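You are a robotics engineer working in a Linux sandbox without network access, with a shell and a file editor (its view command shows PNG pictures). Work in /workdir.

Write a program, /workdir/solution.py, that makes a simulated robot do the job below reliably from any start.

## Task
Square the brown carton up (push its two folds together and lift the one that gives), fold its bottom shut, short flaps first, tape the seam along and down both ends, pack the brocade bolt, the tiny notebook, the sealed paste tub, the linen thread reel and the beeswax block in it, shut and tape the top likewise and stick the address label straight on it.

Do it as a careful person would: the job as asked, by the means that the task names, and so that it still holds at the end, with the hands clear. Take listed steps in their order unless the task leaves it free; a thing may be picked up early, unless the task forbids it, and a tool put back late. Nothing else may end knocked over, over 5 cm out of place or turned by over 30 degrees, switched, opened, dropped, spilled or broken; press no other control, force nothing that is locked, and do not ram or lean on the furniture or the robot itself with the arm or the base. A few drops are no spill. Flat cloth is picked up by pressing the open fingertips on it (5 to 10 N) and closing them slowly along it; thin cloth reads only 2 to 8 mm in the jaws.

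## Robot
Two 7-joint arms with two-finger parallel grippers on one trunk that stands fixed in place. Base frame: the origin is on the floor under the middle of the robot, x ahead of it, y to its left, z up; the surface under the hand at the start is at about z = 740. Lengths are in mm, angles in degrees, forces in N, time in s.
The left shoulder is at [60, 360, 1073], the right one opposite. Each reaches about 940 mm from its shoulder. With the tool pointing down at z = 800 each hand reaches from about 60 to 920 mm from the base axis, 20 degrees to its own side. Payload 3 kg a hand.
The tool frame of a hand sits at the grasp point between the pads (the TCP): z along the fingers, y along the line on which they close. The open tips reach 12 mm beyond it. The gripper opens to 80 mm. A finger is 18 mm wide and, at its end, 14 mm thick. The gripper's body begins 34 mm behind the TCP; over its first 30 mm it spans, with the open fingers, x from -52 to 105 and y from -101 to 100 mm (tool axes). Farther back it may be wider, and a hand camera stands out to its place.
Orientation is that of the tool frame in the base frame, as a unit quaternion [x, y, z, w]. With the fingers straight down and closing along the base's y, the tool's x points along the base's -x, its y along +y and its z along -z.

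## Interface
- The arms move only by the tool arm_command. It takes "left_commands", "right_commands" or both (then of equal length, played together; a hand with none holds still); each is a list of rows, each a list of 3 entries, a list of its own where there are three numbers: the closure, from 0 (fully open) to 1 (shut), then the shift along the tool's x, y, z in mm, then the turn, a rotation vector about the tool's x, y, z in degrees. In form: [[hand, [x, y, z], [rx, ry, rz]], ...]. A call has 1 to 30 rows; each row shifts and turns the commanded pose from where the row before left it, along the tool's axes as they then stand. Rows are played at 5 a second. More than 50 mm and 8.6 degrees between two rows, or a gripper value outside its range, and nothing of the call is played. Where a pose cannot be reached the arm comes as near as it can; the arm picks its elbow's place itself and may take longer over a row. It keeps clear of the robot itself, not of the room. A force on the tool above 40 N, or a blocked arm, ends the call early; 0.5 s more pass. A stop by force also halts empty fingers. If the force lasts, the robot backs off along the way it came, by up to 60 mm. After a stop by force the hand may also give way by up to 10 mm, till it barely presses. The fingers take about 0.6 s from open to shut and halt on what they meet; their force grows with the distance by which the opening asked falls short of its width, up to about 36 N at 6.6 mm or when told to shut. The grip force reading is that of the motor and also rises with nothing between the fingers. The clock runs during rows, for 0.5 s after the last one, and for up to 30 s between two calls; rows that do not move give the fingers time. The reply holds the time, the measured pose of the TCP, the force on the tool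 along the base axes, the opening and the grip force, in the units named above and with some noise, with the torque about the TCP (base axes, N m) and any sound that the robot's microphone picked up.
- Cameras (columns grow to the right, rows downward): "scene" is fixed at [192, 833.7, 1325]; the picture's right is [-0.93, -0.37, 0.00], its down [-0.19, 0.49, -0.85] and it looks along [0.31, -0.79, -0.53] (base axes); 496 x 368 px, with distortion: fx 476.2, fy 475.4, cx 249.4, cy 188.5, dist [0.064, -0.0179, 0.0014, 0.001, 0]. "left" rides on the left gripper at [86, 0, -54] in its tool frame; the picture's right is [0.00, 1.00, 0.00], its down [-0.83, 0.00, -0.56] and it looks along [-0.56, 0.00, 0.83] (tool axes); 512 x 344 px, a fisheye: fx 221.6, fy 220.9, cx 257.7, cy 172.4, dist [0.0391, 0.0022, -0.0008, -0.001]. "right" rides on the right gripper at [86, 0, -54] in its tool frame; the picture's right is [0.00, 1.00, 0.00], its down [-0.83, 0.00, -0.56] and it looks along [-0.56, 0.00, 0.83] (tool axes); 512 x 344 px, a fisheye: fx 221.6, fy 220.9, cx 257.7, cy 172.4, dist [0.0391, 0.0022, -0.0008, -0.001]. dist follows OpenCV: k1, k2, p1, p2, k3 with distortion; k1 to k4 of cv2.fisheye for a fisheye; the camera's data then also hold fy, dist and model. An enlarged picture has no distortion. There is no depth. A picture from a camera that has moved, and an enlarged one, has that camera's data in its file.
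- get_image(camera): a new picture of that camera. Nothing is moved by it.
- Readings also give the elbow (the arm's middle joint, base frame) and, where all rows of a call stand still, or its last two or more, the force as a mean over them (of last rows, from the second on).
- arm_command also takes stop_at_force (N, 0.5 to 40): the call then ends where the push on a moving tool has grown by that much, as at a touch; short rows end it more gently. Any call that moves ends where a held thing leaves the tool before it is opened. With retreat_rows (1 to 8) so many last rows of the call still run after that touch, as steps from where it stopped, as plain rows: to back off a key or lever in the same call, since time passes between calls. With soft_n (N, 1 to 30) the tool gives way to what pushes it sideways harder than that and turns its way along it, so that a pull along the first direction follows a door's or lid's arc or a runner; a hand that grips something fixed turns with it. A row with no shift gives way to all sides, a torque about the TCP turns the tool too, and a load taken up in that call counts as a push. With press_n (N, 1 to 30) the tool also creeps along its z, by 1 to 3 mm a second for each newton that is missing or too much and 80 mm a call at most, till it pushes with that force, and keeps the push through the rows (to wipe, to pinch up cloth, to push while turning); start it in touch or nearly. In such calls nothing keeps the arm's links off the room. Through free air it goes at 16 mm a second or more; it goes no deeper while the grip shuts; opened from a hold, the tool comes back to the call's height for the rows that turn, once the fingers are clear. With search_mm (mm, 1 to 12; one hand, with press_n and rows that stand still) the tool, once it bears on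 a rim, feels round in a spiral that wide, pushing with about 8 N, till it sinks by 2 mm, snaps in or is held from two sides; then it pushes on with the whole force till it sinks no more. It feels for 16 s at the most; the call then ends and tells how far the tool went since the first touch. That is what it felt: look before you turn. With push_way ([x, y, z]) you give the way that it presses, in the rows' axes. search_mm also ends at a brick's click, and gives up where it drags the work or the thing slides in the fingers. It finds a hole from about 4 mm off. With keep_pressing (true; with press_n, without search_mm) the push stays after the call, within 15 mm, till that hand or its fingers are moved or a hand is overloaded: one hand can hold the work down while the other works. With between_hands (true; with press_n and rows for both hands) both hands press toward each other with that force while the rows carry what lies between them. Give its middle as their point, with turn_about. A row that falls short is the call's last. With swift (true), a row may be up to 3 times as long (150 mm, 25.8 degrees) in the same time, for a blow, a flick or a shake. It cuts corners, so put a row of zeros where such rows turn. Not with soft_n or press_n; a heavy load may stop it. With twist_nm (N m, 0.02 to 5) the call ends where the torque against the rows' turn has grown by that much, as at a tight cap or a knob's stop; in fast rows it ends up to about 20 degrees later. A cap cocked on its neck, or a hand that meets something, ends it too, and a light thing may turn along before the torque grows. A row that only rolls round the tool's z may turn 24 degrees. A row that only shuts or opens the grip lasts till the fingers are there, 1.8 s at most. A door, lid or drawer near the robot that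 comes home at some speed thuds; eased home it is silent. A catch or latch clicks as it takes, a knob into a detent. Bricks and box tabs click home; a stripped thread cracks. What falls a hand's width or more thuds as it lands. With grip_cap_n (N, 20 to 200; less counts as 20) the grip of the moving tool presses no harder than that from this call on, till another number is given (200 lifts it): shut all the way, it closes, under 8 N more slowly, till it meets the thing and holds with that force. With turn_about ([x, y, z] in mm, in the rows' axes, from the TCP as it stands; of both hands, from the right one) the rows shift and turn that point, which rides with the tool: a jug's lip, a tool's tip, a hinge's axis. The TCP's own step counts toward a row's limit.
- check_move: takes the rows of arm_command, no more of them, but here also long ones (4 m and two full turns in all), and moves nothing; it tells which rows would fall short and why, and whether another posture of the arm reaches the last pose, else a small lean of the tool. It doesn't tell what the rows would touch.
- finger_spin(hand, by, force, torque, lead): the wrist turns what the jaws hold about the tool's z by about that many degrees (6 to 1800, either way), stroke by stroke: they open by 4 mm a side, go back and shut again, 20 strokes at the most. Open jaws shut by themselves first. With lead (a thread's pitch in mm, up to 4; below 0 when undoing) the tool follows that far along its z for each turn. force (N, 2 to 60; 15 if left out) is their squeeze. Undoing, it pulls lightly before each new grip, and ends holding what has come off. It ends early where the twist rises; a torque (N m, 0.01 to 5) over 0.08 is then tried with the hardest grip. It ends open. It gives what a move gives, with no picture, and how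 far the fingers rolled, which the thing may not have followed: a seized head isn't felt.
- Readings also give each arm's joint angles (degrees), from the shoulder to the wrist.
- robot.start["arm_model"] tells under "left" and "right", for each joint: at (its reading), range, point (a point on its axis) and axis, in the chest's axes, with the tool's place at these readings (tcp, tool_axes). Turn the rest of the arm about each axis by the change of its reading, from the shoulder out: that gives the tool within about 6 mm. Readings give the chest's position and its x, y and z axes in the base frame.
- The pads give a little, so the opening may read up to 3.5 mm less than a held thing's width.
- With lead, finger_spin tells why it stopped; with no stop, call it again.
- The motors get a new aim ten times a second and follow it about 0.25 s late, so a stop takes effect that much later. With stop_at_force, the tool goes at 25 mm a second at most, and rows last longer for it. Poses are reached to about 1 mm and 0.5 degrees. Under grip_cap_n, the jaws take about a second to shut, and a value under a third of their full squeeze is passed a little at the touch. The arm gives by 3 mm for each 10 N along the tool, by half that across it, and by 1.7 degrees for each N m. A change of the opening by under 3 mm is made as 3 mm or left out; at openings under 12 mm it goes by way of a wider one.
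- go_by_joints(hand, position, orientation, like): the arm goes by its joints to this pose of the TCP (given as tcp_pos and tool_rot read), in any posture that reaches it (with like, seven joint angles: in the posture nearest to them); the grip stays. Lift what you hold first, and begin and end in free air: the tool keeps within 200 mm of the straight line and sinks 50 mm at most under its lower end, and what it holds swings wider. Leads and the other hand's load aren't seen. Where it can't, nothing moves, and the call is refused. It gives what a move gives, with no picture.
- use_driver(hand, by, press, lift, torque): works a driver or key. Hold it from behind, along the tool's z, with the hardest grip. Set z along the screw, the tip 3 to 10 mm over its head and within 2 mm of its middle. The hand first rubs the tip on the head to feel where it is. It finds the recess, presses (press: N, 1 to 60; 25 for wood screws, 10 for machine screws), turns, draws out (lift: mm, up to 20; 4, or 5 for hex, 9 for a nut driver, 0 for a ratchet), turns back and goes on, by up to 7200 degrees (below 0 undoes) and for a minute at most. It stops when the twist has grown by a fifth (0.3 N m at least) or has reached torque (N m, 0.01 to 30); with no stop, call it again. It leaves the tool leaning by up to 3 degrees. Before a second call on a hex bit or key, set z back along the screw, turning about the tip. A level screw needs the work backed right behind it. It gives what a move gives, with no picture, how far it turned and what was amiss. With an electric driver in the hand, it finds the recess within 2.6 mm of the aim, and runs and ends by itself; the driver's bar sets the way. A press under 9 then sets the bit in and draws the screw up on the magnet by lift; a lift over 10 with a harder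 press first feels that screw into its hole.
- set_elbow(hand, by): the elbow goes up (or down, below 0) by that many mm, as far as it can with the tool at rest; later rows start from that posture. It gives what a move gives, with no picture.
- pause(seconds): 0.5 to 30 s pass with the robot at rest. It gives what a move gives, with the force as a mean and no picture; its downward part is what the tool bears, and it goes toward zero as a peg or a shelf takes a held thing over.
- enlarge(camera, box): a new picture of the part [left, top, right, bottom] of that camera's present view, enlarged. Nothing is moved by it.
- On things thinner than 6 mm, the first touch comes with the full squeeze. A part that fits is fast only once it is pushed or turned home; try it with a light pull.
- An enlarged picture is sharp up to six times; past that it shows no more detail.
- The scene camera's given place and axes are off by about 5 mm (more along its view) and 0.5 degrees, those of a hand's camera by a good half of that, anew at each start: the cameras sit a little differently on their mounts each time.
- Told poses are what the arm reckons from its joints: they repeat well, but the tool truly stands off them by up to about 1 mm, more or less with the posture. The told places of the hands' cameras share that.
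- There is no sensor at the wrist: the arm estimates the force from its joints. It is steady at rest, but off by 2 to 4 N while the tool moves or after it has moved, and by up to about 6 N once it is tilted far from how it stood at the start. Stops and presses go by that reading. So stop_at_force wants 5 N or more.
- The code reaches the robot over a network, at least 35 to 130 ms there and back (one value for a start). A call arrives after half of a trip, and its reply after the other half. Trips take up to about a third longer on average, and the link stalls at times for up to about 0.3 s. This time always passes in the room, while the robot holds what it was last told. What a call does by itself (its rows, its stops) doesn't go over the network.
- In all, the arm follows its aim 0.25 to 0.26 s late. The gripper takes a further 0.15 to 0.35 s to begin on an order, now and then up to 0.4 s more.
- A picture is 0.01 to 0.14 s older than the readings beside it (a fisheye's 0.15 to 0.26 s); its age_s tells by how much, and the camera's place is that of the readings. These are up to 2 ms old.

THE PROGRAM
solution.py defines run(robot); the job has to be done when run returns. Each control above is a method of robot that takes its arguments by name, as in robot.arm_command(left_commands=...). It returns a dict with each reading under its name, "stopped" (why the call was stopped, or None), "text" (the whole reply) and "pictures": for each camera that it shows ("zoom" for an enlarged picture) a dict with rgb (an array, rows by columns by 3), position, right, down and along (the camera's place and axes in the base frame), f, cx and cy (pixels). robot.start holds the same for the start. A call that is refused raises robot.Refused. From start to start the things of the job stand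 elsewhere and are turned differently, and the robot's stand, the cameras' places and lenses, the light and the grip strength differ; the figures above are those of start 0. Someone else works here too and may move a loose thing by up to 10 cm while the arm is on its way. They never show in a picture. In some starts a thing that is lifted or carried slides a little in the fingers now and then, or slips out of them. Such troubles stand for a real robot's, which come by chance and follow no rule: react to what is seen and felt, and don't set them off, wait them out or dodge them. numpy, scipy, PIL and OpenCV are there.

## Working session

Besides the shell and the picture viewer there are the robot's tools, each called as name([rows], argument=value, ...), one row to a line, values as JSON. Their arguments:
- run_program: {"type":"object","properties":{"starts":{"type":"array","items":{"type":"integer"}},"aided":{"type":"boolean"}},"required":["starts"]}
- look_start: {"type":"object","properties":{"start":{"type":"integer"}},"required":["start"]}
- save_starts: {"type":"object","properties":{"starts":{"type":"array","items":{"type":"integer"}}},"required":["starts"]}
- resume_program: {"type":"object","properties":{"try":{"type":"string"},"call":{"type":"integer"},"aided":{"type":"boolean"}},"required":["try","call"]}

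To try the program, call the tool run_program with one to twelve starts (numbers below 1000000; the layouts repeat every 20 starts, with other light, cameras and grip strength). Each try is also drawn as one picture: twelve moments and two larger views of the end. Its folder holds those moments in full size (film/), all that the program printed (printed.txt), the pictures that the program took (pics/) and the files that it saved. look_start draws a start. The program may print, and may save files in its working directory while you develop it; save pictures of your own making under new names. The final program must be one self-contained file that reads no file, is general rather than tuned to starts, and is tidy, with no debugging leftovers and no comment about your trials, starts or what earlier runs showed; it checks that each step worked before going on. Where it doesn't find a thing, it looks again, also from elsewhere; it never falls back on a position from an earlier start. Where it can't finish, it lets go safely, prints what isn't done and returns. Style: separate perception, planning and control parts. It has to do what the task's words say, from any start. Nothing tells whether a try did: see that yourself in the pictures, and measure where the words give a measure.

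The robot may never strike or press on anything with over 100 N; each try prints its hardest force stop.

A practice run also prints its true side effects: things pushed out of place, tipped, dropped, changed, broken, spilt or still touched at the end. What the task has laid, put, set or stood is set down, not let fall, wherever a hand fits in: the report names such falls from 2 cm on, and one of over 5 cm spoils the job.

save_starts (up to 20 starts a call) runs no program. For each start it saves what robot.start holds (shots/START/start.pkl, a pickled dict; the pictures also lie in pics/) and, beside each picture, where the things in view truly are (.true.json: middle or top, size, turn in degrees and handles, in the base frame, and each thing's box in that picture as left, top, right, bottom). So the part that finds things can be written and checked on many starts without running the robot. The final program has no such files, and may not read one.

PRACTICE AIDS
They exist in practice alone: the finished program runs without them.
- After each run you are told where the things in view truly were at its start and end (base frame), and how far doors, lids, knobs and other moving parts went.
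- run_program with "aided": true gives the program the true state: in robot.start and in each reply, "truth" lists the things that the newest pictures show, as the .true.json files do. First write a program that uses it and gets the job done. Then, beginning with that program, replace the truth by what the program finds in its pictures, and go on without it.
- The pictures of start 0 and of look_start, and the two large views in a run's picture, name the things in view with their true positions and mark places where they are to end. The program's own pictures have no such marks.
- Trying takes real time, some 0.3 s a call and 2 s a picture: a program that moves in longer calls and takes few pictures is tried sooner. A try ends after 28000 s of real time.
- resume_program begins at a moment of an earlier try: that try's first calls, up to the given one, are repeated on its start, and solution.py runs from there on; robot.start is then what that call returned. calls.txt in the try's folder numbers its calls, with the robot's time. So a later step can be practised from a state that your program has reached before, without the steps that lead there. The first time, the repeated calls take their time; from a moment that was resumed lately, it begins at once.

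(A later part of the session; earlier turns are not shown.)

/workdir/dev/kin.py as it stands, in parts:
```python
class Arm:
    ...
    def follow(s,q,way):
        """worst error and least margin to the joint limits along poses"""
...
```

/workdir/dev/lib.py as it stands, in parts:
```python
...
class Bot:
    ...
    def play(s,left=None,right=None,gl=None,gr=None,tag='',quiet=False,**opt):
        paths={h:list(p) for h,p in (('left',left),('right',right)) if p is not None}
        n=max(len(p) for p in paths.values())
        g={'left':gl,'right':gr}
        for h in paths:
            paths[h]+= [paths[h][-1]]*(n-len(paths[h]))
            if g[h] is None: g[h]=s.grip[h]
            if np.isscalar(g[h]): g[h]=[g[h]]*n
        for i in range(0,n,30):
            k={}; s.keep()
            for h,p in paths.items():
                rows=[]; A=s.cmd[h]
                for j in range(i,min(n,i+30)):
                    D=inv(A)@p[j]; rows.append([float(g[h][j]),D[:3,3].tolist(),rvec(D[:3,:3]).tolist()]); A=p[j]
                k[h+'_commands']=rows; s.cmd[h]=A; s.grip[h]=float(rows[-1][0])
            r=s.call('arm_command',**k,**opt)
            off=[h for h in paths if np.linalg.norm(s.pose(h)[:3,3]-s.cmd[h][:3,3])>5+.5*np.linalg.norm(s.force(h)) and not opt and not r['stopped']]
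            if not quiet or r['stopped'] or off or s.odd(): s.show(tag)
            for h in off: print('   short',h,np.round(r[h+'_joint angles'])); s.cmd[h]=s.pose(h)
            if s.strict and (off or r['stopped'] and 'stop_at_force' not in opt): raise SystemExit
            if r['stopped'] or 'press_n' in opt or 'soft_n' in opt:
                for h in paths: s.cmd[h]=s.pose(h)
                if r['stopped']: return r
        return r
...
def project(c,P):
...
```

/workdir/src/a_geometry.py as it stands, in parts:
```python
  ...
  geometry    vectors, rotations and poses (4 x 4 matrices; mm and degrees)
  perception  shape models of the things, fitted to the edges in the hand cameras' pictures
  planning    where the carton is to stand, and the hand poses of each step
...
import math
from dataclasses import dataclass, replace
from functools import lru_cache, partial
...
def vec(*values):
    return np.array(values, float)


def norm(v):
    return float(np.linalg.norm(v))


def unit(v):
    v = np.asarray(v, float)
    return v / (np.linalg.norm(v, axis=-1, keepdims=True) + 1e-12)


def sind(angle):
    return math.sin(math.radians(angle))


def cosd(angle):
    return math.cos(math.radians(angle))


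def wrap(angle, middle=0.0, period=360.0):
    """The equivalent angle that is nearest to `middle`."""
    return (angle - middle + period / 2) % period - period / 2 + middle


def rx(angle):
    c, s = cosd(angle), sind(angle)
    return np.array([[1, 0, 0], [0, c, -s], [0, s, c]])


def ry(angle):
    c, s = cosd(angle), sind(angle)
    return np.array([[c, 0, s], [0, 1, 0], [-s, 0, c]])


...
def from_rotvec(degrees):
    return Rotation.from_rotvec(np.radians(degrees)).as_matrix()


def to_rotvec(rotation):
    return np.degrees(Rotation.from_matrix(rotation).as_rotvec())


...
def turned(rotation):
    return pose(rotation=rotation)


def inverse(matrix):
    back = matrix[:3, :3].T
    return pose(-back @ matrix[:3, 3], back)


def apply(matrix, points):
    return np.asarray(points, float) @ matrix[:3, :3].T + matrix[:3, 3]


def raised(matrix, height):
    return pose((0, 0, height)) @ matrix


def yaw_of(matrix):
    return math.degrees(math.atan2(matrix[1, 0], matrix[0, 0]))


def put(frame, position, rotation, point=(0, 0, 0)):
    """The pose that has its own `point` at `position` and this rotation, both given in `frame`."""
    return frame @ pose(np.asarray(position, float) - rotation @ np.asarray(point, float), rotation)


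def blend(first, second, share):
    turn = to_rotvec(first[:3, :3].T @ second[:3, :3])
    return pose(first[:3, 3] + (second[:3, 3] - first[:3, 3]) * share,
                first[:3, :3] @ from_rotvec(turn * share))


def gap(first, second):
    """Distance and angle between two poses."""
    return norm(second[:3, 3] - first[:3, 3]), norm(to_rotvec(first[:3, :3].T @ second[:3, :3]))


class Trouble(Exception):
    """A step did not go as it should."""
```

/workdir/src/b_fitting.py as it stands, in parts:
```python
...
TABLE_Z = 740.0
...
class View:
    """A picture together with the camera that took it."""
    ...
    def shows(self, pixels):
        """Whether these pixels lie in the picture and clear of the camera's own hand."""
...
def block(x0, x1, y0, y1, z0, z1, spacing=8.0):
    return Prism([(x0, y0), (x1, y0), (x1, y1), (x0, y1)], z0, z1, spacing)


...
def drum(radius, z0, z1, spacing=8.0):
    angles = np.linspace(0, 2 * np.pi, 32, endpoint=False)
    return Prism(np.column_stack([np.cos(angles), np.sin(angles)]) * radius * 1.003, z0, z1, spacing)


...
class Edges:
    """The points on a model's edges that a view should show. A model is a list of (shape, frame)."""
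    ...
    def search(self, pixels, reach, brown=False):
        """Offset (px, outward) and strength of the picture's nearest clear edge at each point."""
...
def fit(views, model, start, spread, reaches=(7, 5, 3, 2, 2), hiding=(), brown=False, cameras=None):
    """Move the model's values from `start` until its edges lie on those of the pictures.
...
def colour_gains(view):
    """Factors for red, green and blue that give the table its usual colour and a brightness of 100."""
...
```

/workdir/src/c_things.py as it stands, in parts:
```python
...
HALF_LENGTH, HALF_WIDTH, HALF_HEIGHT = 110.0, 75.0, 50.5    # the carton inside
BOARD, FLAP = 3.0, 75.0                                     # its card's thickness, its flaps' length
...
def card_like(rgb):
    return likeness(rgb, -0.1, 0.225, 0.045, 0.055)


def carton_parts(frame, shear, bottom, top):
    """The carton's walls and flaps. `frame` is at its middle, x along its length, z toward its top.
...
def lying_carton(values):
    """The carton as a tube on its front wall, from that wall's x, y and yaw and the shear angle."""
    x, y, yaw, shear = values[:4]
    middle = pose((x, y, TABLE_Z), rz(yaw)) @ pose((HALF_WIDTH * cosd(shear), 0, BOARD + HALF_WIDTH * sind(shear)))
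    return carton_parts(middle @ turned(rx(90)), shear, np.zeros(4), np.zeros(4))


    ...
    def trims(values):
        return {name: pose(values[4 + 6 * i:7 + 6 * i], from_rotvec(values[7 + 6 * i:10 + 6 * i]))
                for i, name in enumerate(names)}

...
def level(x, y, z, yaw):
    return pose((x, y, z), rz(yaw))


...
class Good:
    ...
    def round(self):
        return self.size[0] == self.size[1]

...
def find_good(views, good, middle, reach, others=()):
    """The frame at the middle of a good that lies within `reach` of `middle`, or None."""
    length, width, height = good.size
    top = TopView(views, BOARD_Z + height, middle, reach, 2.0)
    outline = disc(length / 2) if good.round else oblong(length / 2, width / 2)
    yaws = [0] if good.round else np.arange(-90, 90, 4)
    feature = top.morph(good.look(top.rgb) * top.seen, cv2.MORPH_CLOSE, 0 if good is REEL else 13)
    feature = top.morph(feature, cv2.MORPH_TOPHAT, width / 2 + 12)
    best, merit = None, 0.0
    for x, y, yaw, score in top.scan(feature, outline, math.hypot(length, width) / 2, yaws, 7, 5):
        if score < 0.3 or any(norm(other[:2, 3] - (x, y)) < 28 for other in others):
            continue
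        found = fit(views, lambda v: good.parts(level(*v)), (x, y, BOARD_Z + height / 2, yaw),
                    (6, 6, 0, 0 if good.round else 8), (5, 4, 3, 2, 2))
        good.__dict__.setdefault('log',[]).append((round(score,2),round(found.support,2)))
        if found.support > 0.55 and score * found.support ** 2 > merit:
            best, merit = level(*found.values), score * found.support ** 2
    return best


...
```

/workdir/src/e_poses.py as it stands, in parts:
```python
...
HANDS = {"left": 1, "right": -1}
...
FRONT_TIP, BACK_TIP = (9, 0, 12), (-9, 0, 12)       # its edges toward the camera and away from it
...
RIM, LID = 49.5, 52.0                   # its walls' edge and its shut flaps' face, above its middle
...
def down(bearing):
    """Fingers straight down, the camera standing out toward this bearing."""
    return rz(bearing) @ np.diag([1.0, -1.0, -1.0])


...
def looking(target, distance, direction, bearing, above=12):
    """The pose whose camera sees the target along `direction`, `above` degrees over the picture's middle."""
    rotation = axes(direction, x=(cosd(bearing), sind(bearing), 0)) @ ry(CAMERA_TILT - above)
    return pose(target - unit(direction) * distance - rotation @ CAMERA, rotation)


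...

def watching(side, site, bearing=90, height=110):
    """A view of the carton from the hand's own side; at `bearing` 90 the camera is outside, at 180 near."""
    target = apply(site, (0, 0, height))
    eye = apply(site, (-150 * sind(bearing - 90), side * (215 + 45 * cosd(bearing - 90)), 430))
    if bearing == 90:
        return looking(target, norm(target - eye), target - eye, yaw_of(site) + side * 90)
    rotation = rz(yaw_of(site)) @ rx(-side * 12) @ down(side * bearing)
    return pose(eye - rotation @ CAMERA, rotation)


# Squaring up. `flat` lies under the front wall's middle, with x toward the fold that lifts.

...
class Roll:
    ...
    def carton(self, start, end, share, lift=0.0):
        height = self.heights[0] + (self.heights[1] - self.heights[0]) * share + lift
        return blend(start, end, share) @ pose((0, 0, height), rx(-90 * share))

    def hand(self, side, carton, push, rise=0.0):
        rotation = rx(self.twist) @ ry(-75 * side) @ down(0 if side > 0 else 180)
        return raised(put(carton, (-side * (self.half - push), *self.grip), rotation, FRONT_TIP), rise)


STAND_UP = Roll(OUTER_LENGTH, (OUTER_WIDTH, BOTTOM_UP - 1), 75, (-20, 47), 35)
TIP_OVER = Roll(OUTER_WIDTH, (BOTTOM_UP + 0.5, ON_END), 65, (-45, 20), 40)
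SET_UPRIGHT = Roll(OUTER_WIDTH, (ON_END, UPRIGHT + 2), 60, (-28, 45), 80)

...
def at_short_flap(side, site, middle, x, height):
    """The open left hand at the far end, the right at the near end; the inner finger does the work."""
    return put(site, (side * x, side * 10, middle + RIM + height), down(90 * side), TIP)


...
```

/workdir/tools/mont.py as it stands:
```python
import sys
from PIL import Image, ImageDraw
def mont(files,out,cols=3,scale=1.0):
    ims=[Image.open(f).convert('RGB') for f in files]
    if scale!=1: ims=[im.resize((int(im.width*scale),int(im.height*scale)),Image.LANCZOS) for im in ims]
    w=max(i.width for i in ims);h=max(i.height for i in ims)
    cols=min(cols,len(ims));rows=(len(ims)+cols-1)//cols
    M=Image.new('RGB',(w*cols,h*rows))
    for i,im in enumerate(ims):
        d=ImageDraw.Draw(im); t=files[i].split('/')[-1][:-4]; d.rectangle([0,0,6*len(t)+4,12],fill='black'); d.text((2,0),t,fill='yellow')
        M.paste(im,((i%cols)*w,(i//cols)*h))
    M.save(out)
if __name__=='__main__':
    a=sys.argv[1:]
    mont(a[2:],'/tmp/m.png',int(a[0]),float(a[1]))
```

```bash
cd /workdir; ls pics start0/pics shots | head -60; python3 tools/mont.py 3 1.2 start0/pics/000_scene.png start0/pics/000_left.png start0/pics/000_right.png; cat runs/049_start8/printed.txt | tail -20; head -c 1500 runs/049_start8/calls.txt; python3 -c "
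import pickle
d=pickle.load(open('runs/051_start100/views.pkl','rb'))
for k,t in d['truth'].items(): print(k,{a:b for a,b in t.items() if a not in('name','box')})
print(d['start'].keys())"
```

```text
pics:

shots:
0
1
10
11
12
13
14
15
16
17
18
19
2
3
4
5
6
7
8
9

start0/pics:
000_left.json
000_left.png
000_right.json
000_right.png
000_scene.json
000_scene.png
#190  t=382 |L e(-1 1 2) F(-1 3 2) o79.9 |R e(1 -0 1) F(0 0 0) o79.6
      bb=90 bt=8 fb=90 ft=5 lb=90? lt=88 lw=88 rb=90? rt=90 rw=88 [516.0, -11.0, 792.0] 178.0 90
#192  t=387 |L e(-1 -2 6) F(-2 -4 15) o79.9 |R e(2 3 7) F(2 7 12) o79.6
      bb=90 bt=90 fb=90 ft=87 lb=90? lt=90 lw=88 rb=90? rt=90 rw=88 [516.0, -11.0, 792.0] 178.0 90
      bb=90? bt=25 fb=90 ft=22 lb=90? lt=88 lw=88 rb=90? rt=90 rw=88 [519.0, -11.0, 792.0] 178.0 90
#195  t=396 |L e(-1 1 2) F(-0 1 2) o79.9 |R e(1 3 13) F(-3 6 24) o0.0
      bb=90? bt=25 fb=90 ft=90 lb=90 lt=90 lw=88 rb=90? rt=90 rw=88? [519.0, -11.0, 792.0] 178.0 90
every row is in reach
#197  t=401 |L e(-0 -1 8) F(-3 -1 20) o79.2 |R e(1 3 13) F(-2 6 23) o0.0
      bb=90? bt=90 fb=90? ft=90 lb=90 lt=90 lw=88 rb=90 rt=90 rw=88 [519.0, -11.0, 792.0] 178.0 90
[-67.6, -38.1, 109.1, 137.0, 56.2, 44.5, -2.8]
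      bb=90 bt=90 fb=90 ft=90 lb=90? lt=90? lw=88? rb=90 rt=90 rw=87 [519.0, -11.0, 792.0] 178.0 90
#200  t=407 |L e(-0 -1 8) F(-4 0 21) o79.2 |R e(-7 96 146) F(-1 1 -0) o52.4 M(-0.19 -0.24 0.06) r(1.1 18.4 -83.8)
   short right [ -49.   99.  112.  107.  -75.  109. -209.]
real 94 s, began at 1824
1 0.1 s get_image
2 4.7 s arm_command
3 8.8 s arm_command
4 10.4 s arm_command
5 14.4 s arm_command
6 19.3 s arm_command
7 21.9 s arm_command
8 28.5 s arm_command
9 29.4 s arm_command
10 33.5 s arm_command
11 33.5 s get_image
12 40.3 s arm_command
13 41.1 s arm_command
14 42.9 s arm_command
15 43.0 s get_image
16 47.4 s arm_command
17 47.4 s get_image
18 48.6 s arm_command
19 51.0 s arm_command
20 51.1 s get_image
21 55.9 s arm_command
22 59.1 s arm_command
23 61.5 s arm_command
24 61.6 s get_image
25 63.1 s arm_command
26 64.5 s arm_command
27 65.9 s arm_command
28 67.1 s arm_command
29 68.3 s arm_command
30 69.3 s arm_command
31 70.3 s arm_command
32 71.2 s arm_command
33 72.2 s arm_command
34 73.2 s arm_command
35 78.8 s pause
36 81.0 s arm_command
37 81.1 s get_image
38 85.3 s arm_command
39 86.5 s arm_command
40 92.2 s arm_command
41 93.4 s arm_command
42 94.9 s arm_command
43 99.1 s arm_command
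44 101.7 s arm_command
45 103.0 s arm_command
46 104.2 s arm_command
47 109.7 s pause
48 112.1 s arm_command
49 112.2 s get_image
50 117.0 s arm_command
51 118.6 s arm_command
52 120.2 s arm_command
53 121.9 s arm_command
54 122.0 s get_image
55 128.6 s arm_command
56 130.6 s arm_command
57 130.6 s get_image
58 130.7 s get_image
59 130.8 s enlarge
60 133.0 s arm_command
61 134.8 s arm_command
62 138.4 s arm_command
63 140.4 s arm_command
64 140.5 s get_image
65 140.6 s get_image
66 140.7 s enlarge
67 145.7 s arm_command
68 147.2 s arm_command
69 147.3 s get_image
70 151.8 s arm_cbrown carton {'centre': [465.0, 8.0, 742.0], 'size': [220.0, 101.0, 4.0], 'yaw': -73.0, 'tilt': 0, 'foot_top_z': [740.0, 743.0], 'n': 19}
brocade bolt {'centre': [570.0, 407.0, 758.0], 'size': [46.0, 150.0, 24.0], 'yaw': -61.0, 'tilt': 0, 'foot_top_z': [746.0, 770.0], 'n': 19}
brown carton inside {'top': [422.0, -4.0, 818.0], 'size': [208.0, 138.0], 'yaw': -73.0, 'n': 19}
tiny notebook {'centre': [654.0, 343.0, 755.0], 'size': [54.0, 78.0, 18.0], 'yaw': -67.0, 'tilt': 0, 'foot_top_z': [746.0, 764.0], 'n': 19}
sealed paste tub {'centre': [560.0, 295.0, 765.0], 'size': [48.0, 48.0, 38.0], 'yaw': -63.0, 'tilt': 0, 'foot_top_z': [746.0, 784.0], 'n': 19}
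linen thread reel {'centre': [470.0, 242.0, 765.0], 'size': [36.0, 36.0, 38.0], 'yaw': -63.0, 'tilt': 0, 'foot_top_z': [746.0, 784.0], 'n': 19}
beeswax block {'centre': [448.0, 338.0, 756.0], 'size': [50.0, 34.0, 20.0], 'yaw': -55.0, 'tilt': 0, 'foot_top_z': [746.0, 766.0], 'n': 19}
address label {'centre': [503.0, -558.0, 821.0], 'size': [76.0, 100.0, 0.0], 'yaw': -89.0, 'tilt': 0, 'foot_top_z': [820.0, 822.0], 'n': 19}
goods board {'centre': [533.0, 337.0, 743.0], 'size': [220.0, 340.0, 6.0], 'yaw': -63.0, 'tilt': 0, 'foot_top_z': [740.0, 746.0], 'n': 19}
brown carton back wall {'centre': [508.0, -135.0, 751.0], 'moves': 'turns', 'axis': [-0.96, -0.29, 0.0], 'pivot': [540.0, -240.0, 749.0], 'now': 178.0, 'shut_open': [90.0, 0.0], 'n': 19}
brown carton back top flap {'centre': [593.0, -110.0, 751.0], 'handles': [[622.0, -101.0, 751.0]], 'moves': 'turns', 'axis': [-0.29, 0.96, 0.0], 'pivot': [556.0, -121.0, 751.0], 'now': 0.0, 'shut_open': [90.0, 0.0], 'n': 19}
brown carton back bottom flap {'centre': [423.0, -161.0, 751.0], 'handles': [[405.0, -204.0, 751.0]], 'moves': 'turns', 'axis': [0.29, -0.96, 0.0], 'pivot': [459.0, -150.0, 751.0], 'now': 0.0, 'shut_open': [90.0, 0.0], 'n': 19}
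brown carton front top flap {'centre': [550.0, 34.0, 742.0], 'handles': [[578.0, 43.0, 742.0]], 'moves': 'turns', 'axis': [0.29, -0.96, 0.0], 'pivot': [513.0, 23.0, 742.0], 'now': 0.0, 'shut_open': [90.0, 0.0], 'n': 18}
brown carton left wall {'centre': [455.0, 42.0, 748.0], 'moves': 'turns', 'axis': [-0.96, -0.29, 0.0], 'pivot': [476.0, -30.0, 749.0], 'now': 2.0, 'shut_open': [90.0, 0.0], 'n': 19}
brown carton left top flap {'centre': [536.0, 67.0, 748.0], 'handles': [[564.0, 75.0, 748.0]], 'moves': 'turns', 'axis': [-0.29, 0.96, -0.03], 'pivot': [499.0, 55.0, 748.0], 'now': 0.0, 'shut_open': [90.0, 0.0], 'n': 15}
brown carton front bottom flap {'centre': [380.0, -17.0, 742.0], 'handles': [[341.0, 8.0, 742.0]], 'moves': 'turns', 'axis': [-0.29, 0.96, 0.0], 'pivot': [416.0, -6.0, 742.0], 'now': 0.0, 'shut_open': [90.0, 0.0], 'n': 19}
red tape gun {'centre': [510.0, -405.0, 775.0], 'size': [307.0, 125.0, 58.0], 'yaw': 1.0, 'tilt': 0, 'foot_top_z': [746.0, 804.0], 'handles': [[417.0, -425.0, 775.0]], 'n': 19}
taping board {'centre': [513.0, -480.0, 743.0], 'size': [290.0, 340.0, 6.0], 'yaw': -89.0, 'tilt': 0, 'foot_top_z': [740.0, 746.0], 'n': 11}
label feeder {'centre': [536.0, -558.0, 783.0], 'size': [120.0, 118.0, 75.0], 'yaw': -89.0, 'tilt': 0, 'foot_top_z': [746.0, 821.0], 'n': 11}
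brown carton left bottom flap {'centre': [373.0, 18.0, 748.0], 'handles': [[352.0, -14.0, 749.0]], 'moves': 'turns', 'axis': [0.29, -0.96, 0.03], 'pivot': [410.0, 29.0, 748.0], 'now': 0.0, 'shut_open': [90.0, 0.0], 'n': 19}
brown carton right bottom flap {'centre': [437.0, -193.0, 744.0], 'handles': [[401.0, -179.0, 744.0]], 'moves': 'turns', 'axis': [-0.29, 0.96, -0.03], 'pivot': [473.0, -182.0, 744.0], 'now': -0.0, 'shut_open': [90.0, 0.0], 'n': 12}
brown carton right wall {'centre': [518.0, -169.0, 744.0], 'moves': 'turns', 'axis': [-0.96, -0.29, 0.0], 'pivot': [496.0, -97.0, 743.0], 'now': 2.0, 'shut_open': [90.0, 0.0], 'n': 12}
dict_keys(['stopped', 'text', 'clock', 'left_tcp_pos', 'left_tool_rot', 'left_force', 'left_torque', 'left_opening', 'left_grasp_force', 'left_joint angles', 'left_elbow', 'right_tcp_pos', 'right_tool_rot', 'right_force', 'right_torque', 'right_opening', 'right_grasp_force', 'right_joint angles', 'right_elbow', 'chest position', 'chest axes', 'truth', 'arm_model'])
```

View /workdir/runs/049_start8/film.png

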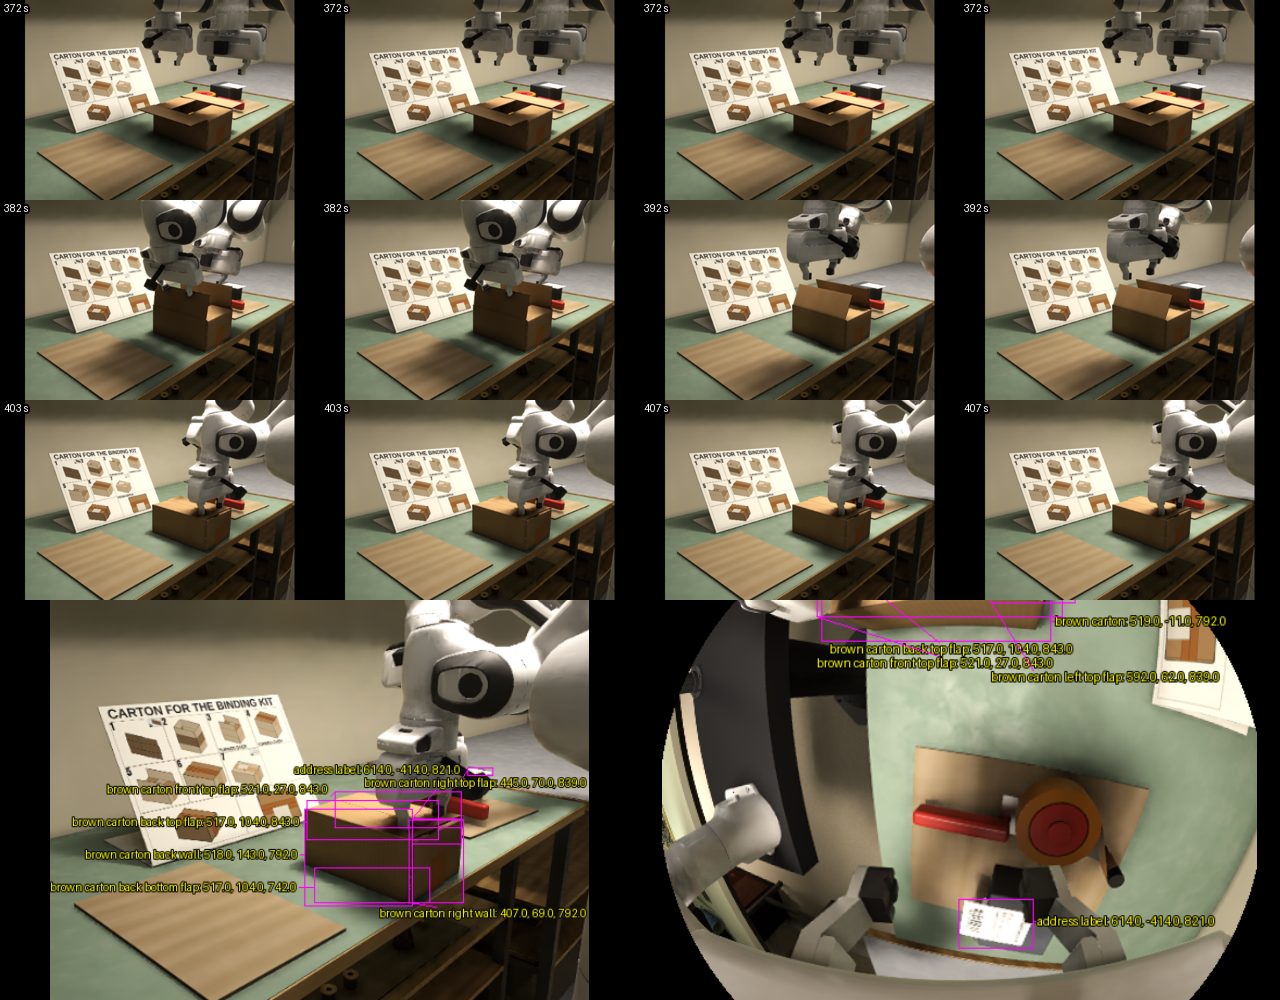

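```bash
cd /workdir; grep -h -E ">>|STOP" runs/0[2-4]*/printed.txt | sed 's/^.*\(STOP\|>>\)/\1/' | sort | uniq -c | sort -rn | head -20; echo; cat runs/037_start8/printed.txt | cut -c1-200; cat runs/036_start8/printed.txt | cut -c1-200 | head -14; cat dev/e21.py dev/e12.py dev/e13.py| head -50
```

```text
     11 >> heard: rip
      6 >> heard: rip, rip
      3 >> heard: snap
      2 >> heard: thud
      1 STOP:stopped in row 8 (right hand): the force on the tool passed its limit at 40 N (the readings are from after the stop); the commanded pose is now the measured one
      1 STOP:stopped in row 7 (right hand): the force on the tool passed its limit at 45 N (the readings are from after the stop); the commanded pose is now the measured one
      1 STOP:stopped in row 6 (right hand): the force on the tool passed its limit at 49 N (the readings are from after the stop); the commanded pose is now the measured one
      1 STOP:stopped in row 4 (left hand): the force on the tool passed its limit at 40 N (the readings are from after the stop); the commanded pose is now the measured one
      1 STOP:stopped in row 3 (right hand): the force on the tool passed its limit at 63 N (the readings are from after the stop); the commanded pose is now the measured one
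      1 >> heard: snap, thud
      1 >> heard: rip, snap, rip, snap
      1 >> heard: rip, rip, rip

     gun in hand [ 0.5 -1.8 -1.5] True
#70  t=152 |L e(-1 0 9) F(-4 2 25) o79.9 |R e(1 0 4) F(3 1 6) o21.8 M(0.23 0.11 0.64) r(-0.0 -0.7 0.2) >> heard: rip, rip, rip
     gun in hand [ 1.  -1.5 -1.4] True
#72  t=157 |L e(-0 0 9) F(-4 2 25) o79.9 |R e(0 -0 -0) F(2 -0 -5) o22.4 M(-0.15 0.60 0.51) r(-0.2 0.1 -0.2)
     gun in hand [ 1.  -2.3 -1.3] True
#74  t=158 |L e(0 -0 9) F(-2 1 24) o79.9 |R e(-2 -1 -1) F(-3 -1 -4) o22.4 M(-0.18 1.30 0.50) r(-0.2 0.7 -0.0) >> heard: rip
#75  t=160 |L e(0 0 9) F(-4 2 26) o79.9 |R e(-1 0 -1) F(-3 1 -3) o22.8 M(-0.27 1.06 0.47) r(0.0 0.6 0.1) >> heard: rip
#76  t=161 |L e(0 1 9) F(-3 1 25) o79.9 |R e(-1 -0 -0) F(-1 1 -3) o22.8 M(-0.18 1.13 0.61) r(-0.1 0.6 0.1)
     gun in hand [ 1.5 -2.4 -1.2] True
      bb=90 fb=90 lb=94 lw=87 rb=93 rw=87 [512.0, -17.0, 866.0] 0.0 90
#80 p52 t=163 |L e(0 1 9) F(-3 2 25) o79.9 |R e(-0 -0 -0) F(-2 -1 -4) o22.8 M(-0.10 0.86 0.19) r(-0.1 0.2 -0.1)
#81 p48 t=165 |L e(0 1 9) F(-3 2 25) o79.9 |R e(-0 -0 -0) F(-2 0 -6) o22.8 M(-0.10 0.92 0.33) r(0.1 0.1 0.2)
#82 p45 t=166 |L e(0 1 9) F(-3 2 25) o79.9 |R e(-0 -0 -1) F(-0 -0 -4) o22.8 M(-0.20 0.85 0.43) r(-0.1 0.0 -0.2) >> heard: snap
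#83  t=167 |L e(0 1 9) F(-3 2 25) o79.9 |R e(0 -0 -0) F(3 2 -5) o22.8 M(0.05 0.58 0.77) r(-0.2 -0.1 0.1)
#84  t=171 |L e(-1 0 -0) F(1 0 0) o79.9 |R e(0 -1 -0) F(1 2 -5) o21.8 M(-0.15 0.51 0.60) r(-0.0 -0.0 -0.2)
     gun in hand [ 1.3 -1.6 -1.8] True
real 101 s, began at 8342
#60  t=133 |L e(1 -1 8) F(-3 0 21) o78.5 |R e(3 -2 1) F(7 1 -4) o22.4 M(-0.01 -0.33 0.28) r(-0.3 -1.3 -0.4)
      bb=90 fb=90 lb=94 lt=-0 lw=87 rb=93 [511.0, -17.0, 866.0] 0.0 90
#61  t=135 |L e(1 -1 8) F(-3 0 22) o78.5 |R e(2 -2 0) F(5 -0 -6) o22.4 M(0.06 -0.28 0.31) r(-0.4 -1.1 -0.1) >> heard: rip
      bb=90 fb=90 lb=94 lt=-0 lw=87 rb=93 [511.0, -17.0, 866.0] 0.0 90
#62  t=138 |L e(1 -0 8) F(-3 1 21) o78.9 |R e(-0 -1 -1) F(3 -0 -4) o21.8 M(-0.08 0.50 0.55) r(-0.5 0.1 -0.1) >> heard: rip
#63  t=140 |L e(1 -0 8) F(-2 0 20) o78.9 |R e(-0 1 5) F(4 -0 8) o21.8 M(0.14 0.54 0.62) r(-0.1 0.1 0.1) >> heard: rip
      bb=90 fb=90 lb=94 lt=-0 lw=87 rb=93 [511.0, -17.0, 866.0] 0.0 90
#68  t=147 |L e(-1 0 9) F(-4 2 25) o79.9 |R e(-1 0 5) F(2 -0 6) o21.8 M(0.19 0.60 0.46) r(-0.1 0.2 0.1)
#69  t=150 |L e(-1 0 9) F(-4 2 25) o79.9 |R e(0 1 5) F(5 -0 10) o22.1 M(0.29 -0.25 0.67) r(0.2 -1.3 0.0) >> heard: rip, rip
#70  t=154 |L e(-0 0 9) F(-4 2 24) o79.9 |R e(0 0 -0) F(1 1 1) o23.1 M(0.09 0.03 0.53) r(-0.0 -0.4 -0.1) >> heard: rip, rip
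      bb=90 fb=90 lb=94 lt=-0? lw=87 rb=93 rw=87 [511.0, -17.0, 866.0] 0.0 90
#71  t=158 |L e(-0 0 9) F(-4 2 24) o79.9 |R e(-0 0 0) F(0 1 5) o26.9 M(-0.02 -0.57 0.56) r(-0.0 -2.3 -0.2) >> heard: rip
      bb=90 fb=90 lb=94 lt=-0? lw=87 rb=93 rw=87 [511.0, -17.0, 866.0] 0.0 90
#72  t=159 |L e(-0 1 9) F(-5 2 25) o79.9 |R e(0 0 3) F(0 1 11) o31.6 M(-0.20 -1.48 0.35) r(0.1 -3.9 -0.3) >> heard: rip
def lab(b):
    t=b.truth['address label']; print('     label',{k:v for k,v in t.items() if k not in('name','box')})
def main(b):
    G=b.mem['G']; B=b.mem['B']
    L=T([614,-414,821],rz(-5)); b.mem['L']=L
    def P(y,z): return at(L,[-43,y,z],RR,[0,0,12])
    print(b.last['right_joint angles'],'arm_model' in b.r.start); b.go(right=T([0,0,250])@G@GRIP,quiet=True); b.joints('right',T([550,-360,1050],rz(90)@DOWN)); b.go(right=[P(-30,100),P(-30,15)],gr=1,quiet=True)
    b.pic('scene'); print(b.truth['red tape gun']); lab(b)
    for z in (-5,-14):
        b.go(right=P(-30,z),mm=6,hold=2); b.pic('right'); lab(b); zoom_at(b,'right',ap(L,[-10,0,0]),90)
    b.go(right=P(-30,60),mm=20); b.pic('right'); lab(b); zoom_at(b,'right',ap(L,[-10,0,0]),90)
def main(b):
    b.pic('scene')
    F=square(b)
    if F is None or wall(b)<50: return
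    F=carton_frame(b); a=wall(b)
    S=T([F[0,3]-10,F[1,3]-55,740],rz(-90)); b.mem['S']=S
    roll(b,F@T([55*cosd(a),0,0]),78,S,125.5,75,(-20,47),35)
    short_flaps(b,S,176)
def main(b):
    S=b.mem['S']; rim=176
    def hand(side,x,h): return at(S,[side*x,-15,rim+h],RD,[0,0,12])
    b.go(left=hand(-1,119,-30),right=hand(1,119,-30),hold=25,quiet=True); b.angles()
    b.go(left=[hand(-1,119,110),hand(-1,330,160)],right=[hand(1,119,110),at(S,[0,-76.5,rim+130],RR)],quiet=True); b.pic('scene'); b.angles()
    def G(F,dz): return at(F,[0,-76.5,rim+58+dz],RR)
    b.go(right=G(S,0),gr=.55,quiet=True); b.jaw('right',0,rows=1)
    B=T([520,S[1,3]-20,740]); b.mem['B']=B
    b.go(right=[G(S,12)]+[G(lerp(S,B,s),12) for s in np.linspace(.1,1,10)]+[G(B,0)],deg=6,hold=1); b.pic('scene'); b.angles()
    b.jaw('right',30,quiet=True)
    def lh(side,y,h): return at(B,[0,side*y,rim+h],rx(-20*side)@frame([0,0,-1],x=[0,side,0]),[-9,0,12])
    def both(w): return dict(left=[lh(1,*p) for p in w],right=[lh(-1,*p) for p in w])
    b.go(right=G(B,60),quiet=True)
    b.go(**both([(130,130),(95,58)]),gl=0,gr=0,quiet=True); b.pic('scene'); b.angles()
    for p in ((72,58),(62,56),(52,50),(44,36),(42,15),(42,2)):
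        b.go(**both([p]),mm=10,hold=2); b.angles()
        if np.linalg.norm(b.force('left'))>25: break
    b.pic('scene'); b.angles()
    b.pause(5)
    b.go(**both([(42,60),(110,130)]),mm=20,quiet=True); b.pic('scene'); b.angles()
```

```bash
cd /workdir; cat /tmp/t7.py 2>/dev/null | head -40; python3 - <<'E'
import json,glob
for s in range(20):
    T={}
    for f in glob.glob(f'shots/{s}/pics/*.true.json'):
        d=json.load(open(f)); d=d.get('things',d) if isinstance(d,dict) else d
        for t in d: T[t['name']]=t
    print(s,' | '.join('%s %s %s'%(k.split()[-1][:5],[int(v) for v in T[k]['centre'][:2]],int(T[k]['yaw'])) for k in ('brown carton','goods board','red tape gun') if k in T))
E
```

```text
exec(open('/workdir/tools/vis.py').read())
F=crosswise(pose())
for r in (TIP_OVER,SET_UPRIGHT):
  for tw in (30,40,50,60,70,80,90):
    q=replace(r,twist=tw); print(tw,[round(apply(q.hand(1,q.carton(F,F,k),-28),HAND_HULL)[:,2].min()) for k in (0,1)],end='; ')
  print()
for n,d in surveys().items():
    tr=d['truth']; vs=calibrated_true(d); t=time.time()
    G=find_gun([vs[5]]); room=Room(find_table(vs),find_goods_board(vs),G)
    goods={s.good.name:tf(tr[s.good.name],0 if s.good is WAX else 90) for s in STOWAGES}
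    S=choose_site(room,goods); g=[room.clearance(apply(S,p)) for p in swept_points()]+[choose_grip(s,goods[s.good.name],S)[2] for s in STOWAGES]
    print(n,room.table.front,S[:2,3],round(yaw_of(S)),np.round(g),choose_stand(room,S)[1,3],'%.1f'%(time.time()-t))
0 carto [465, 8] -73 | board [533, 337] -63 | gun [510, -405] 1
1 carto [636, 66] -69 | gun [631, -299] 0
2 carto [487, 177] -93 | gun [582, -217] -5
3 carto [514, 154] -93 | gun [501, -212] 1
4 carto [466, -34] -89
5 carto [608, 148] -60 | gun [625, -244] 12
6 carto [559, 60] -100 | board [592, 426] -21
7 carto [601, 32] -84 | board [627, 341] -81 | gun [632, -308] -1
8 carto [559, 103] -85 | board [597, 376] -91
9 carto [670, 23] -83 | board [715, 356] 144
10 carto [434, 43] -70 | board [492, 389] 78
11 carto [588, 204] -86
12 carto [484, 31] -99 | board [589, 355] -171
13 carto [538, 124] -106 | gun [563, -263] -2
14 carto [612, 36] -122 | board [617, 367] -11 | gun [634, -323] 3
15 carto [541, 62] -100 | board [578, 390] 96
16 carto [620, 74] -71 | gun [605, -299] 13
17 carto [500, 23] -74 | gun [554, -355] 12
18 carto [538, 145] -101 | board [643, 461] 67
19 carto [502, 87] -100
```

```bash
cd /workdir; python3 - <<'E'
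import re
p='src/c_things.py'; s=open(p).read()
s=s.replace("        good.__dict__.setdefault('log',[]).append((round(score,2),round(found.support,2)))\n","")
open(p,'w').write(s)

p='src/a_geometry.py'; s=open(p).read()
s=s.replace('''    """A step did not go as it should."""
''','''    """A step did not go as it should."""


def require(condition, complaint):
    if not condition:
        raise Trouble(complaint)
''')
s=s.replace("from dataclasses import dataclass, replace","from dataclasses import dataclass, field, replace")
open(p,'w').write(s)

p='src/e_poses.py'; s=open(p).read()
a=s.index('def watching('); b=s.index('# Squaring up.')
s=s[:a]+'''def watching(side, target, bearing=55):
    """A view of the carton for the left hand from this bearing, for the right from the opposite one."""
    bearing += 0 if side > 0 else 180
    eye = vec(target[0] + 275 * cosd(bearing), target[1] + 275 * sind(bearing), TABLE_Z + 430)
    return looking(target, norm(target - eye), target - eye, bearing)


'''+s[b:]
s=s.replace('''        return raised(put(carton, (-side * (self.half - push), *self.grip), rotation, FRONT_TIP), rise)
''','''        return raised(put(carton, (-side * (self.half - push), *self.grip), rotation, FRONT_TIP), rise)

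    def beside(self, side, frame):
        """A hand half way between pointing down and squeezing, well clear of the carton."""
        return put(frame, (-side * (self.half + 120), 0, 310), ry(-45 * side) @ down(-90))
''')
s=s.replace("put(site, (side * x, side * 10, middle + RIM + height)","put(site, (side * x, side * 12, middle + RIM + height)")
open(p,'w').write(s)
E
cat > src/d_carton.py <<'E'
# =============================================================================
# Perception: following the carton through its states
# =============================================================================

HAND_SHAPES = (block(-33, 33, -103, 103, -108, -32), drum(55, -330, -108), block(-11, 11, -56, 56, -34, 14),
               block(20, 112, -18, 18, -100, -44))
SHUT = 90.0
LYING, BOTTOM_UP, ON_END, UPRIGHT = 0.0, 126.5, HALF_LENGTH + BOARD, 52.5   # standing: its middle's height
SHEAR, LONG_FLAPS, SHORT_FLAPS = 3, (4, 6), (5, 7)                          # places among a carton's values


@dataclass
class Carton:
    """The carton lying as a tube, or standing on its top flaps, on an end wall or on its bottom.

    The values are x, y, yaw, the shear angle, and the angles of the upper (on end: the far) flaps.
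    `loose` maps the place of each angle that is not known well to the values it may have.
    """
    stance: float
    values: np.ndarray
    loose: dict = field(default_factory=dict)

    @property
    def site(self):
        return level(self.values[0], self.values[1], TABLE_Z, self.values[2])

    @property
    def shear(self):
        return self.values[SHEAR]

    @property
    def middle(self):
        if self.stance == LYING:
            return apply(self.site, (HALF_WIDTH * cosd(self.shear), 0, HALF_WIDTH * sind(self.shear)))
        return apply(self.site, (0, 0, self.stance))

    def flaps(self, places):
        return self.values[list(places)]

    def parts(self, values):
        if self.stance == LYING:
            return lying_carton(values)
        x, y, yaw, shear = values[:4]
        frame = level(x, y, TABLE_Z + self.stance, yaw)
        if self.stance == ON_END:
            frame = frame @ turned(rx(90 - shear) @ ry(90))
        return carton_parts(frame, shear, np.full(4, SHUT if self.stance == UPRIGHT else 0.0), values[4:])

    def moved(self, site, stance=None):
        values = vec(site[0, 3], site[1, 3], yaw_of(site), *self.values[3:])
        return Carton(self.stance if stance is None else stance, values, self.loose)

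    def bent(self, places, angle, lowest=None, highest=None):
        """The carton with these angles changed; with a range given, they may be anywhere in it."""
        values, loose = self.values.copy(), dict(self.loose)
        values[list(places)] = angle
        if lowest is not None:
            loose.update({place: np.arange(lowest, highest + 1, 5.0) for place in places})
        return Carton(self.stance, values, loose)


def evidence(views, parts, hiding, only=None):
    """How much the pictures speak for the model's edges (or for those of the parts `only`)."""
    total = 0.0
    for view in views:
        edges = Edges(view, parts, hiding)
        offset, strength = edges.search(view.project(edges.points(parts)), 4, brown=True)
        vote = np.minimum(strength / 0.15, 1) * np.exp(-(offset / 2.5) ** 2) - np.where(edges.outer, 0.5, 0.3)
        total += vote.sum() if only is None else vote[np.isin(edges.part, only)].sum()
    return total


def likely_places(views, model, values, hiding, count=3):
    """The model's values, shifted and turned to where its outline best parts card from surroundings."""
    shifts = np.mgrid[-132:133:6, -132:133:6, 0:1].reshape(3, -1).T
    cards = [cv2.GaussianBlur(card_like(view.smooth), (0, 0), 1.5) for view in views]
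    ranked = []
    for turn in range(-36, 37, 6):
        trial = np.array(values, float)
        trial[2] += turn
        parts, score = model(trial), np.zeros(len(shifts))
        for view, card in zip(views, cards):
            edges = Edges(view, parts, hiding)
            points, outward = edges.points(parts)[edges.outer][::2], edges.outward[edges.outer][::2]
            if len(points):
                pixels = view.project(points + shifts[:, None])
                inside, outside = (cv2.remap(card, np.float32(pixels + outward * k), None, cv2.INTER_LINEAR)
                                   for k in (-4, 4))
                score += ((inside - outside) * view.shows(pixels)).sum(1)
        trial[:2] += shifts[score.argmax(), :2]
        ranked.append((score.max(), trial))
    return [trial for _, trial in sorted(ranked, key=lambda item: -item[0])[:count]]


def follow_carton(views, guesses, hiding=(), enough=0.7):
    """The carton and its fit, beginning at each guess, and searching around them if it is not there."""
    def settle(guess, values):
        spread = vec(15, 15, 8, 2, *[0 if guess.stance == LYING else 3] * 4)
        spread[list(guess.loose)] = 10
        values = fit(views, guess.parts, values, spread, (9, 6, 4), hiding, brown=True).values
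        for place, angles in guess.loose.items():
            trials = [np.concatenate([values[:place], [angle], values[place + 1:]]) for angle in angles]
            only = None if place == SHEAR else [3 * (place - 4) + 1]
            values = max(trials, key=lambda trial: evidence(views, guess.parts(trial), hiding, only))
        found = fit(views, guess.parts, values, spread, (6, 4, 3, 2, 2), hiding, brown=True)
        return Carton(guess.stance, found.values), found

    results = []
    for guess in guesses:
        results.append(settle(guess, guess.values))
        if results[-1][1].support >= enough:
            return results[-1]
    results += [settle(guess, place) for guess in guesses
                for place in likely_places(views, guess.parts, guess.values, hiding)]
    return max(results, key=lambda result: result[1].support * min(result[1].count, 100))


E
cat > src/g_arms.py <<'E'
# =============================================================================
# Control: the arms and their cameras
# =============================================================================

OPEN = 80.0
SAFE_Z = 1060.0         # a TCP height at which a hand passes over everything on the table
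WRIST_MIDDLE = 96       # the left hand's bearing in the middle of its wrist's range


def bearing_and_lean(hand_pose):
    """Split a hand's rotation into from_rotvec(lean) @ down(bearing)."""
    z = hand_pose[:3, 2]
    lean = unit(np.cross((0, 0, -1), z)) * math.degrees(math.acos(np.clip(-z[2], -1, 1)))
    return yaw_of(from_rotvec(-lean) @ hand_pose[:3, :3]), lean


def paced(ways, speed, turn, landing=8.0, gain=14.0):
    """One pose a row for each hand, along ways that they cover together; slower at corners and ends."""
    legs = []
    for i in range(len(next(iter(ways.values()))) - 1):
        gaps = np.array([gap(way[i], way[i + 1]) for way in ways.values()])
        length = max(gaps[:, 0].max(), gaps[:, 1].max() * speed / turn)
        if length > 0.05:
            legs.append((i, length, np.array([way[i + 1][:3, 3] - way[i][:3, 3] for way in ways.values()]) / length))
    paces = [gain] + [min(speed, gain / max(1e-3, np.linalg.norm(after[2] - before[2], axis=1).max()))
                      for before, after in zip(legs, legs[1:])] + [landing / 2]
    for k in range(len(legs) - 1, 0, -1):
        paces[k] = min(paces[k], math.sqrt(paces[k + 1] ** 2 + 2 * gain * legs[k][1]))
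    rows = {hand: [] for hand in ways}
    for k, (i, length, _) in enumerate(legs):
        marks = np.linspace(0, length, 41)
        middles = (marks[1:] + marks[:-1]) / 2
        braking = 0.6 * gain if k == len(legs) - 1 else gain
        pace = np.minimum(np.sqrt(paces[k] ** 2 + 2 * gain * middles),
                          np.sqrt(paces[k + 1] ** 2 + 2 * braking * (length - middles)))
        clock = np.concatenate([[0], np.cumsum(np.diff(marks) / np.minimum(pace, speed))])
        count = max(1, math.ceil(clock[-1] - 1e-3))
        for share in np.interp(np.linspace(0, clock[-1], count + 1)[1:], clock, marks) / length:
            for hand, way in ways.items():
                rows[hand].append(blend(way[i], way[i + 1], share))
    return rows


class Arms:
    """Moves the hands through poses in the base frame, and keeps the latest readings."""

    def __init__(self, robot):
        self.robot, self.reading = robot, robot.start
        self.aim = {hand: self.pose(hand) for hand in HANDS}
        self.bearing = {hand: wrap(bearing_and_lean(self.aim[hand])[0], side * WRIST_MIDDLE)
                        for hand, side in HANDS.items()}
        self.asked = dict.fromkeys(HANDS, OPEN)
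        self.sounds = []

    def pose(self, hand):
        return pose(self.reading[hand + "_tcp_pos"], Rotation.from_quat(self.reading[hand + "_tool_rot"]).as_matrix())

    def force(self, hand):
        return vec(*self.reading[hand + "_force"])

    def opening(self, hand):
        return self.reading[hand + "_opening"]

    def call(self, name, **arguments):
        try:
            reply = getattr(self.robot, name)(**arguments)
        except self.robot.Refused as refusal:
            raise Trouble(f"{name} was refused: {refusal}") from None
        if "left_tcp_pos" in reply:
            self.reading = reply
        for line in reply["text"].splitlines():
            if line.startswith("heard:"):
                self.sounds += line[6:].replace(",", " ").split()
        return reply

    def heard(self):
        """The sounds since this was last asked."""
        sounds, self.sounds = self.sounds, []
        return sounds

    def set_aim(self, hand, aim):
        self.aim[hand] = aim
        self.bearing[hand] = wrap(bearing_and_lean(aim)[0], self.bearing[hand])

    def play(self, rows, options):
        """One call with these poses as its rows. False if it ended at the touch that was asked for."""
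        commands, before = {}, dict(self.aim)
        for hand, poses in rows.items():
            steps = [inverse(first) @ second for first, second in zip([before[hand]] + poses, poses)]
            commands[hand + "_commands"] = [
                [1 - self.asked[hand] / OPEN, step[:3, 3].tolist(), to_rotvec(step[:3, :3]).tolist()] for step in steps]
        stopped = self.call("arm_command", **commands, **options)["stopped"]
        short = []
        for hand, poses in rows.items():
            distance, angle = gap(poses[-1], self.pose(hand))
            if stopped or distance > 6 + 0.5 * norm(self.force(hand)) or angle > 6:
                nearest = min(range(len(poses)), key=lambda i: sum(gap(poses[i], self.pose(hand))))
                poses = poses[:nearest + 1] + [self.pose(hand)]
                short.append(hand)
            for aim in poses:
                self.set_aim(hand, aim)
        if stopped and "stop_at_force" in options and "left the tool" not in stopped:
            return False
        require(not stopped, stopped)
        require(not short, f"the {' and '.join(short)} hand fell short")
        return True

    def move(self, speed=45, turn=8, rest=0, opening=None, options=None, **ways):
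        """Take each hand through its pose or poses, at up to `speed` mm and `turn` degrees a row.

        `rest` still rows follow. `opening` is one for all these hands, or a dict by hand.
        """
        ways = {hand: way if isinstance(way, list) else [way] for hand, way in ways.items()}
        if opening is not None:
            self.asked.update(opening if isinstance(opening, dict) else dict.fromkeys(ways, opening))
        count = max(map(len, ways.values()))
        ways = {hand: [self.aim[hand]] + way + way[-1:] * (count - len(way)) for hand, way in ways.items()}
        rows = paced(ways, speed, turn)
        rows = {hand: (rows[hand] + way[-1:] * rest) or way[-1:] for hand, way in ways.items()}
        total = max(map(len, rows.values()))
        return all(self.play({hand: poses[first:first + 30] for hand, poses in rows.items()}, options or {})
                   for first in range(0, total, 30))

    def jaws(self, hand, opening, rest=1, **options):
        self.move(opening=opening, rest=rest, options=options, **{hand: self.aim[hand]})
        return self.opening(hand)

    def way_over(self, hand, goal, height):
        """Up, across and down to the goal, the wrist turning the way that its range allows."""
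        start = self.aim[hand]
        bearing, lean = bearing_and_lean(goal)
        first = vec(*start[:2, 3], max(start[2, 3], height), self.bearing[hand], *bearing_and_lean(start)[1])
        last = vec(*goal[:2, 3], max(goal[2, 3], height), wrap(bearing, HANDS[hand] * WRIST_MIDDLE), *lean)
        return [pose(v[:3], from_rotvec(v[4:]) @ down(v[3])) for v in np.linspace(first, last, 4)] + [goal]

    def travel(self, height=SAFE_Z, rest=1, opening=None, **goals):
        """Take each hand through free air to its pose, or to the first of its poses and on through them."""
        ways = {}
        for hand, goal in goals.items():
            goal = goal if isinstance(goal, list) else [goal]
            ways[hand] = self.way_over(hand, goal[0], height) + goal[1:]
        self.move(rest=rest, opening=opening, **ways)

    def true_up(self):
        """In free air, go on from the measured poses if the commanded ones have drifted from them."""
        for hand in HANDS:
            distance, angle = gap(self.aim[hand], self.pose(hand))
            if distance > 3 or angle > 1.2:
                self.set_aim(hand, self.pose(hand))


class Eyes:
    """Takes the hand cameras' pictures, and knows each camera's colour gains and its trim on the mount."""

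    def __init__(self, arms):
        self.arms, self.gains, self.trims = arms, {}, {}

    def shoot(self, hand):
        picture = self.arms.call("get_image", camera=hand)["pictures"][hand]
        if hand not in self.gains:
            self.gains[hand] = colour_gains(View(picture))
        return hand, picture

    def views(self, shots):
        return [View(picture, self.trims.get(hand), self.gains[hand]) for hand, picture in shots]

    def look(self, *hands):
        return self.views([self.shoot(hand) for hand in hands])

    def hands(self):
        return [(shape, self.arms.pose(hand)) for hand in HANDS for shape in HAND_SHAPES]


E
```

```text
(no output)
```

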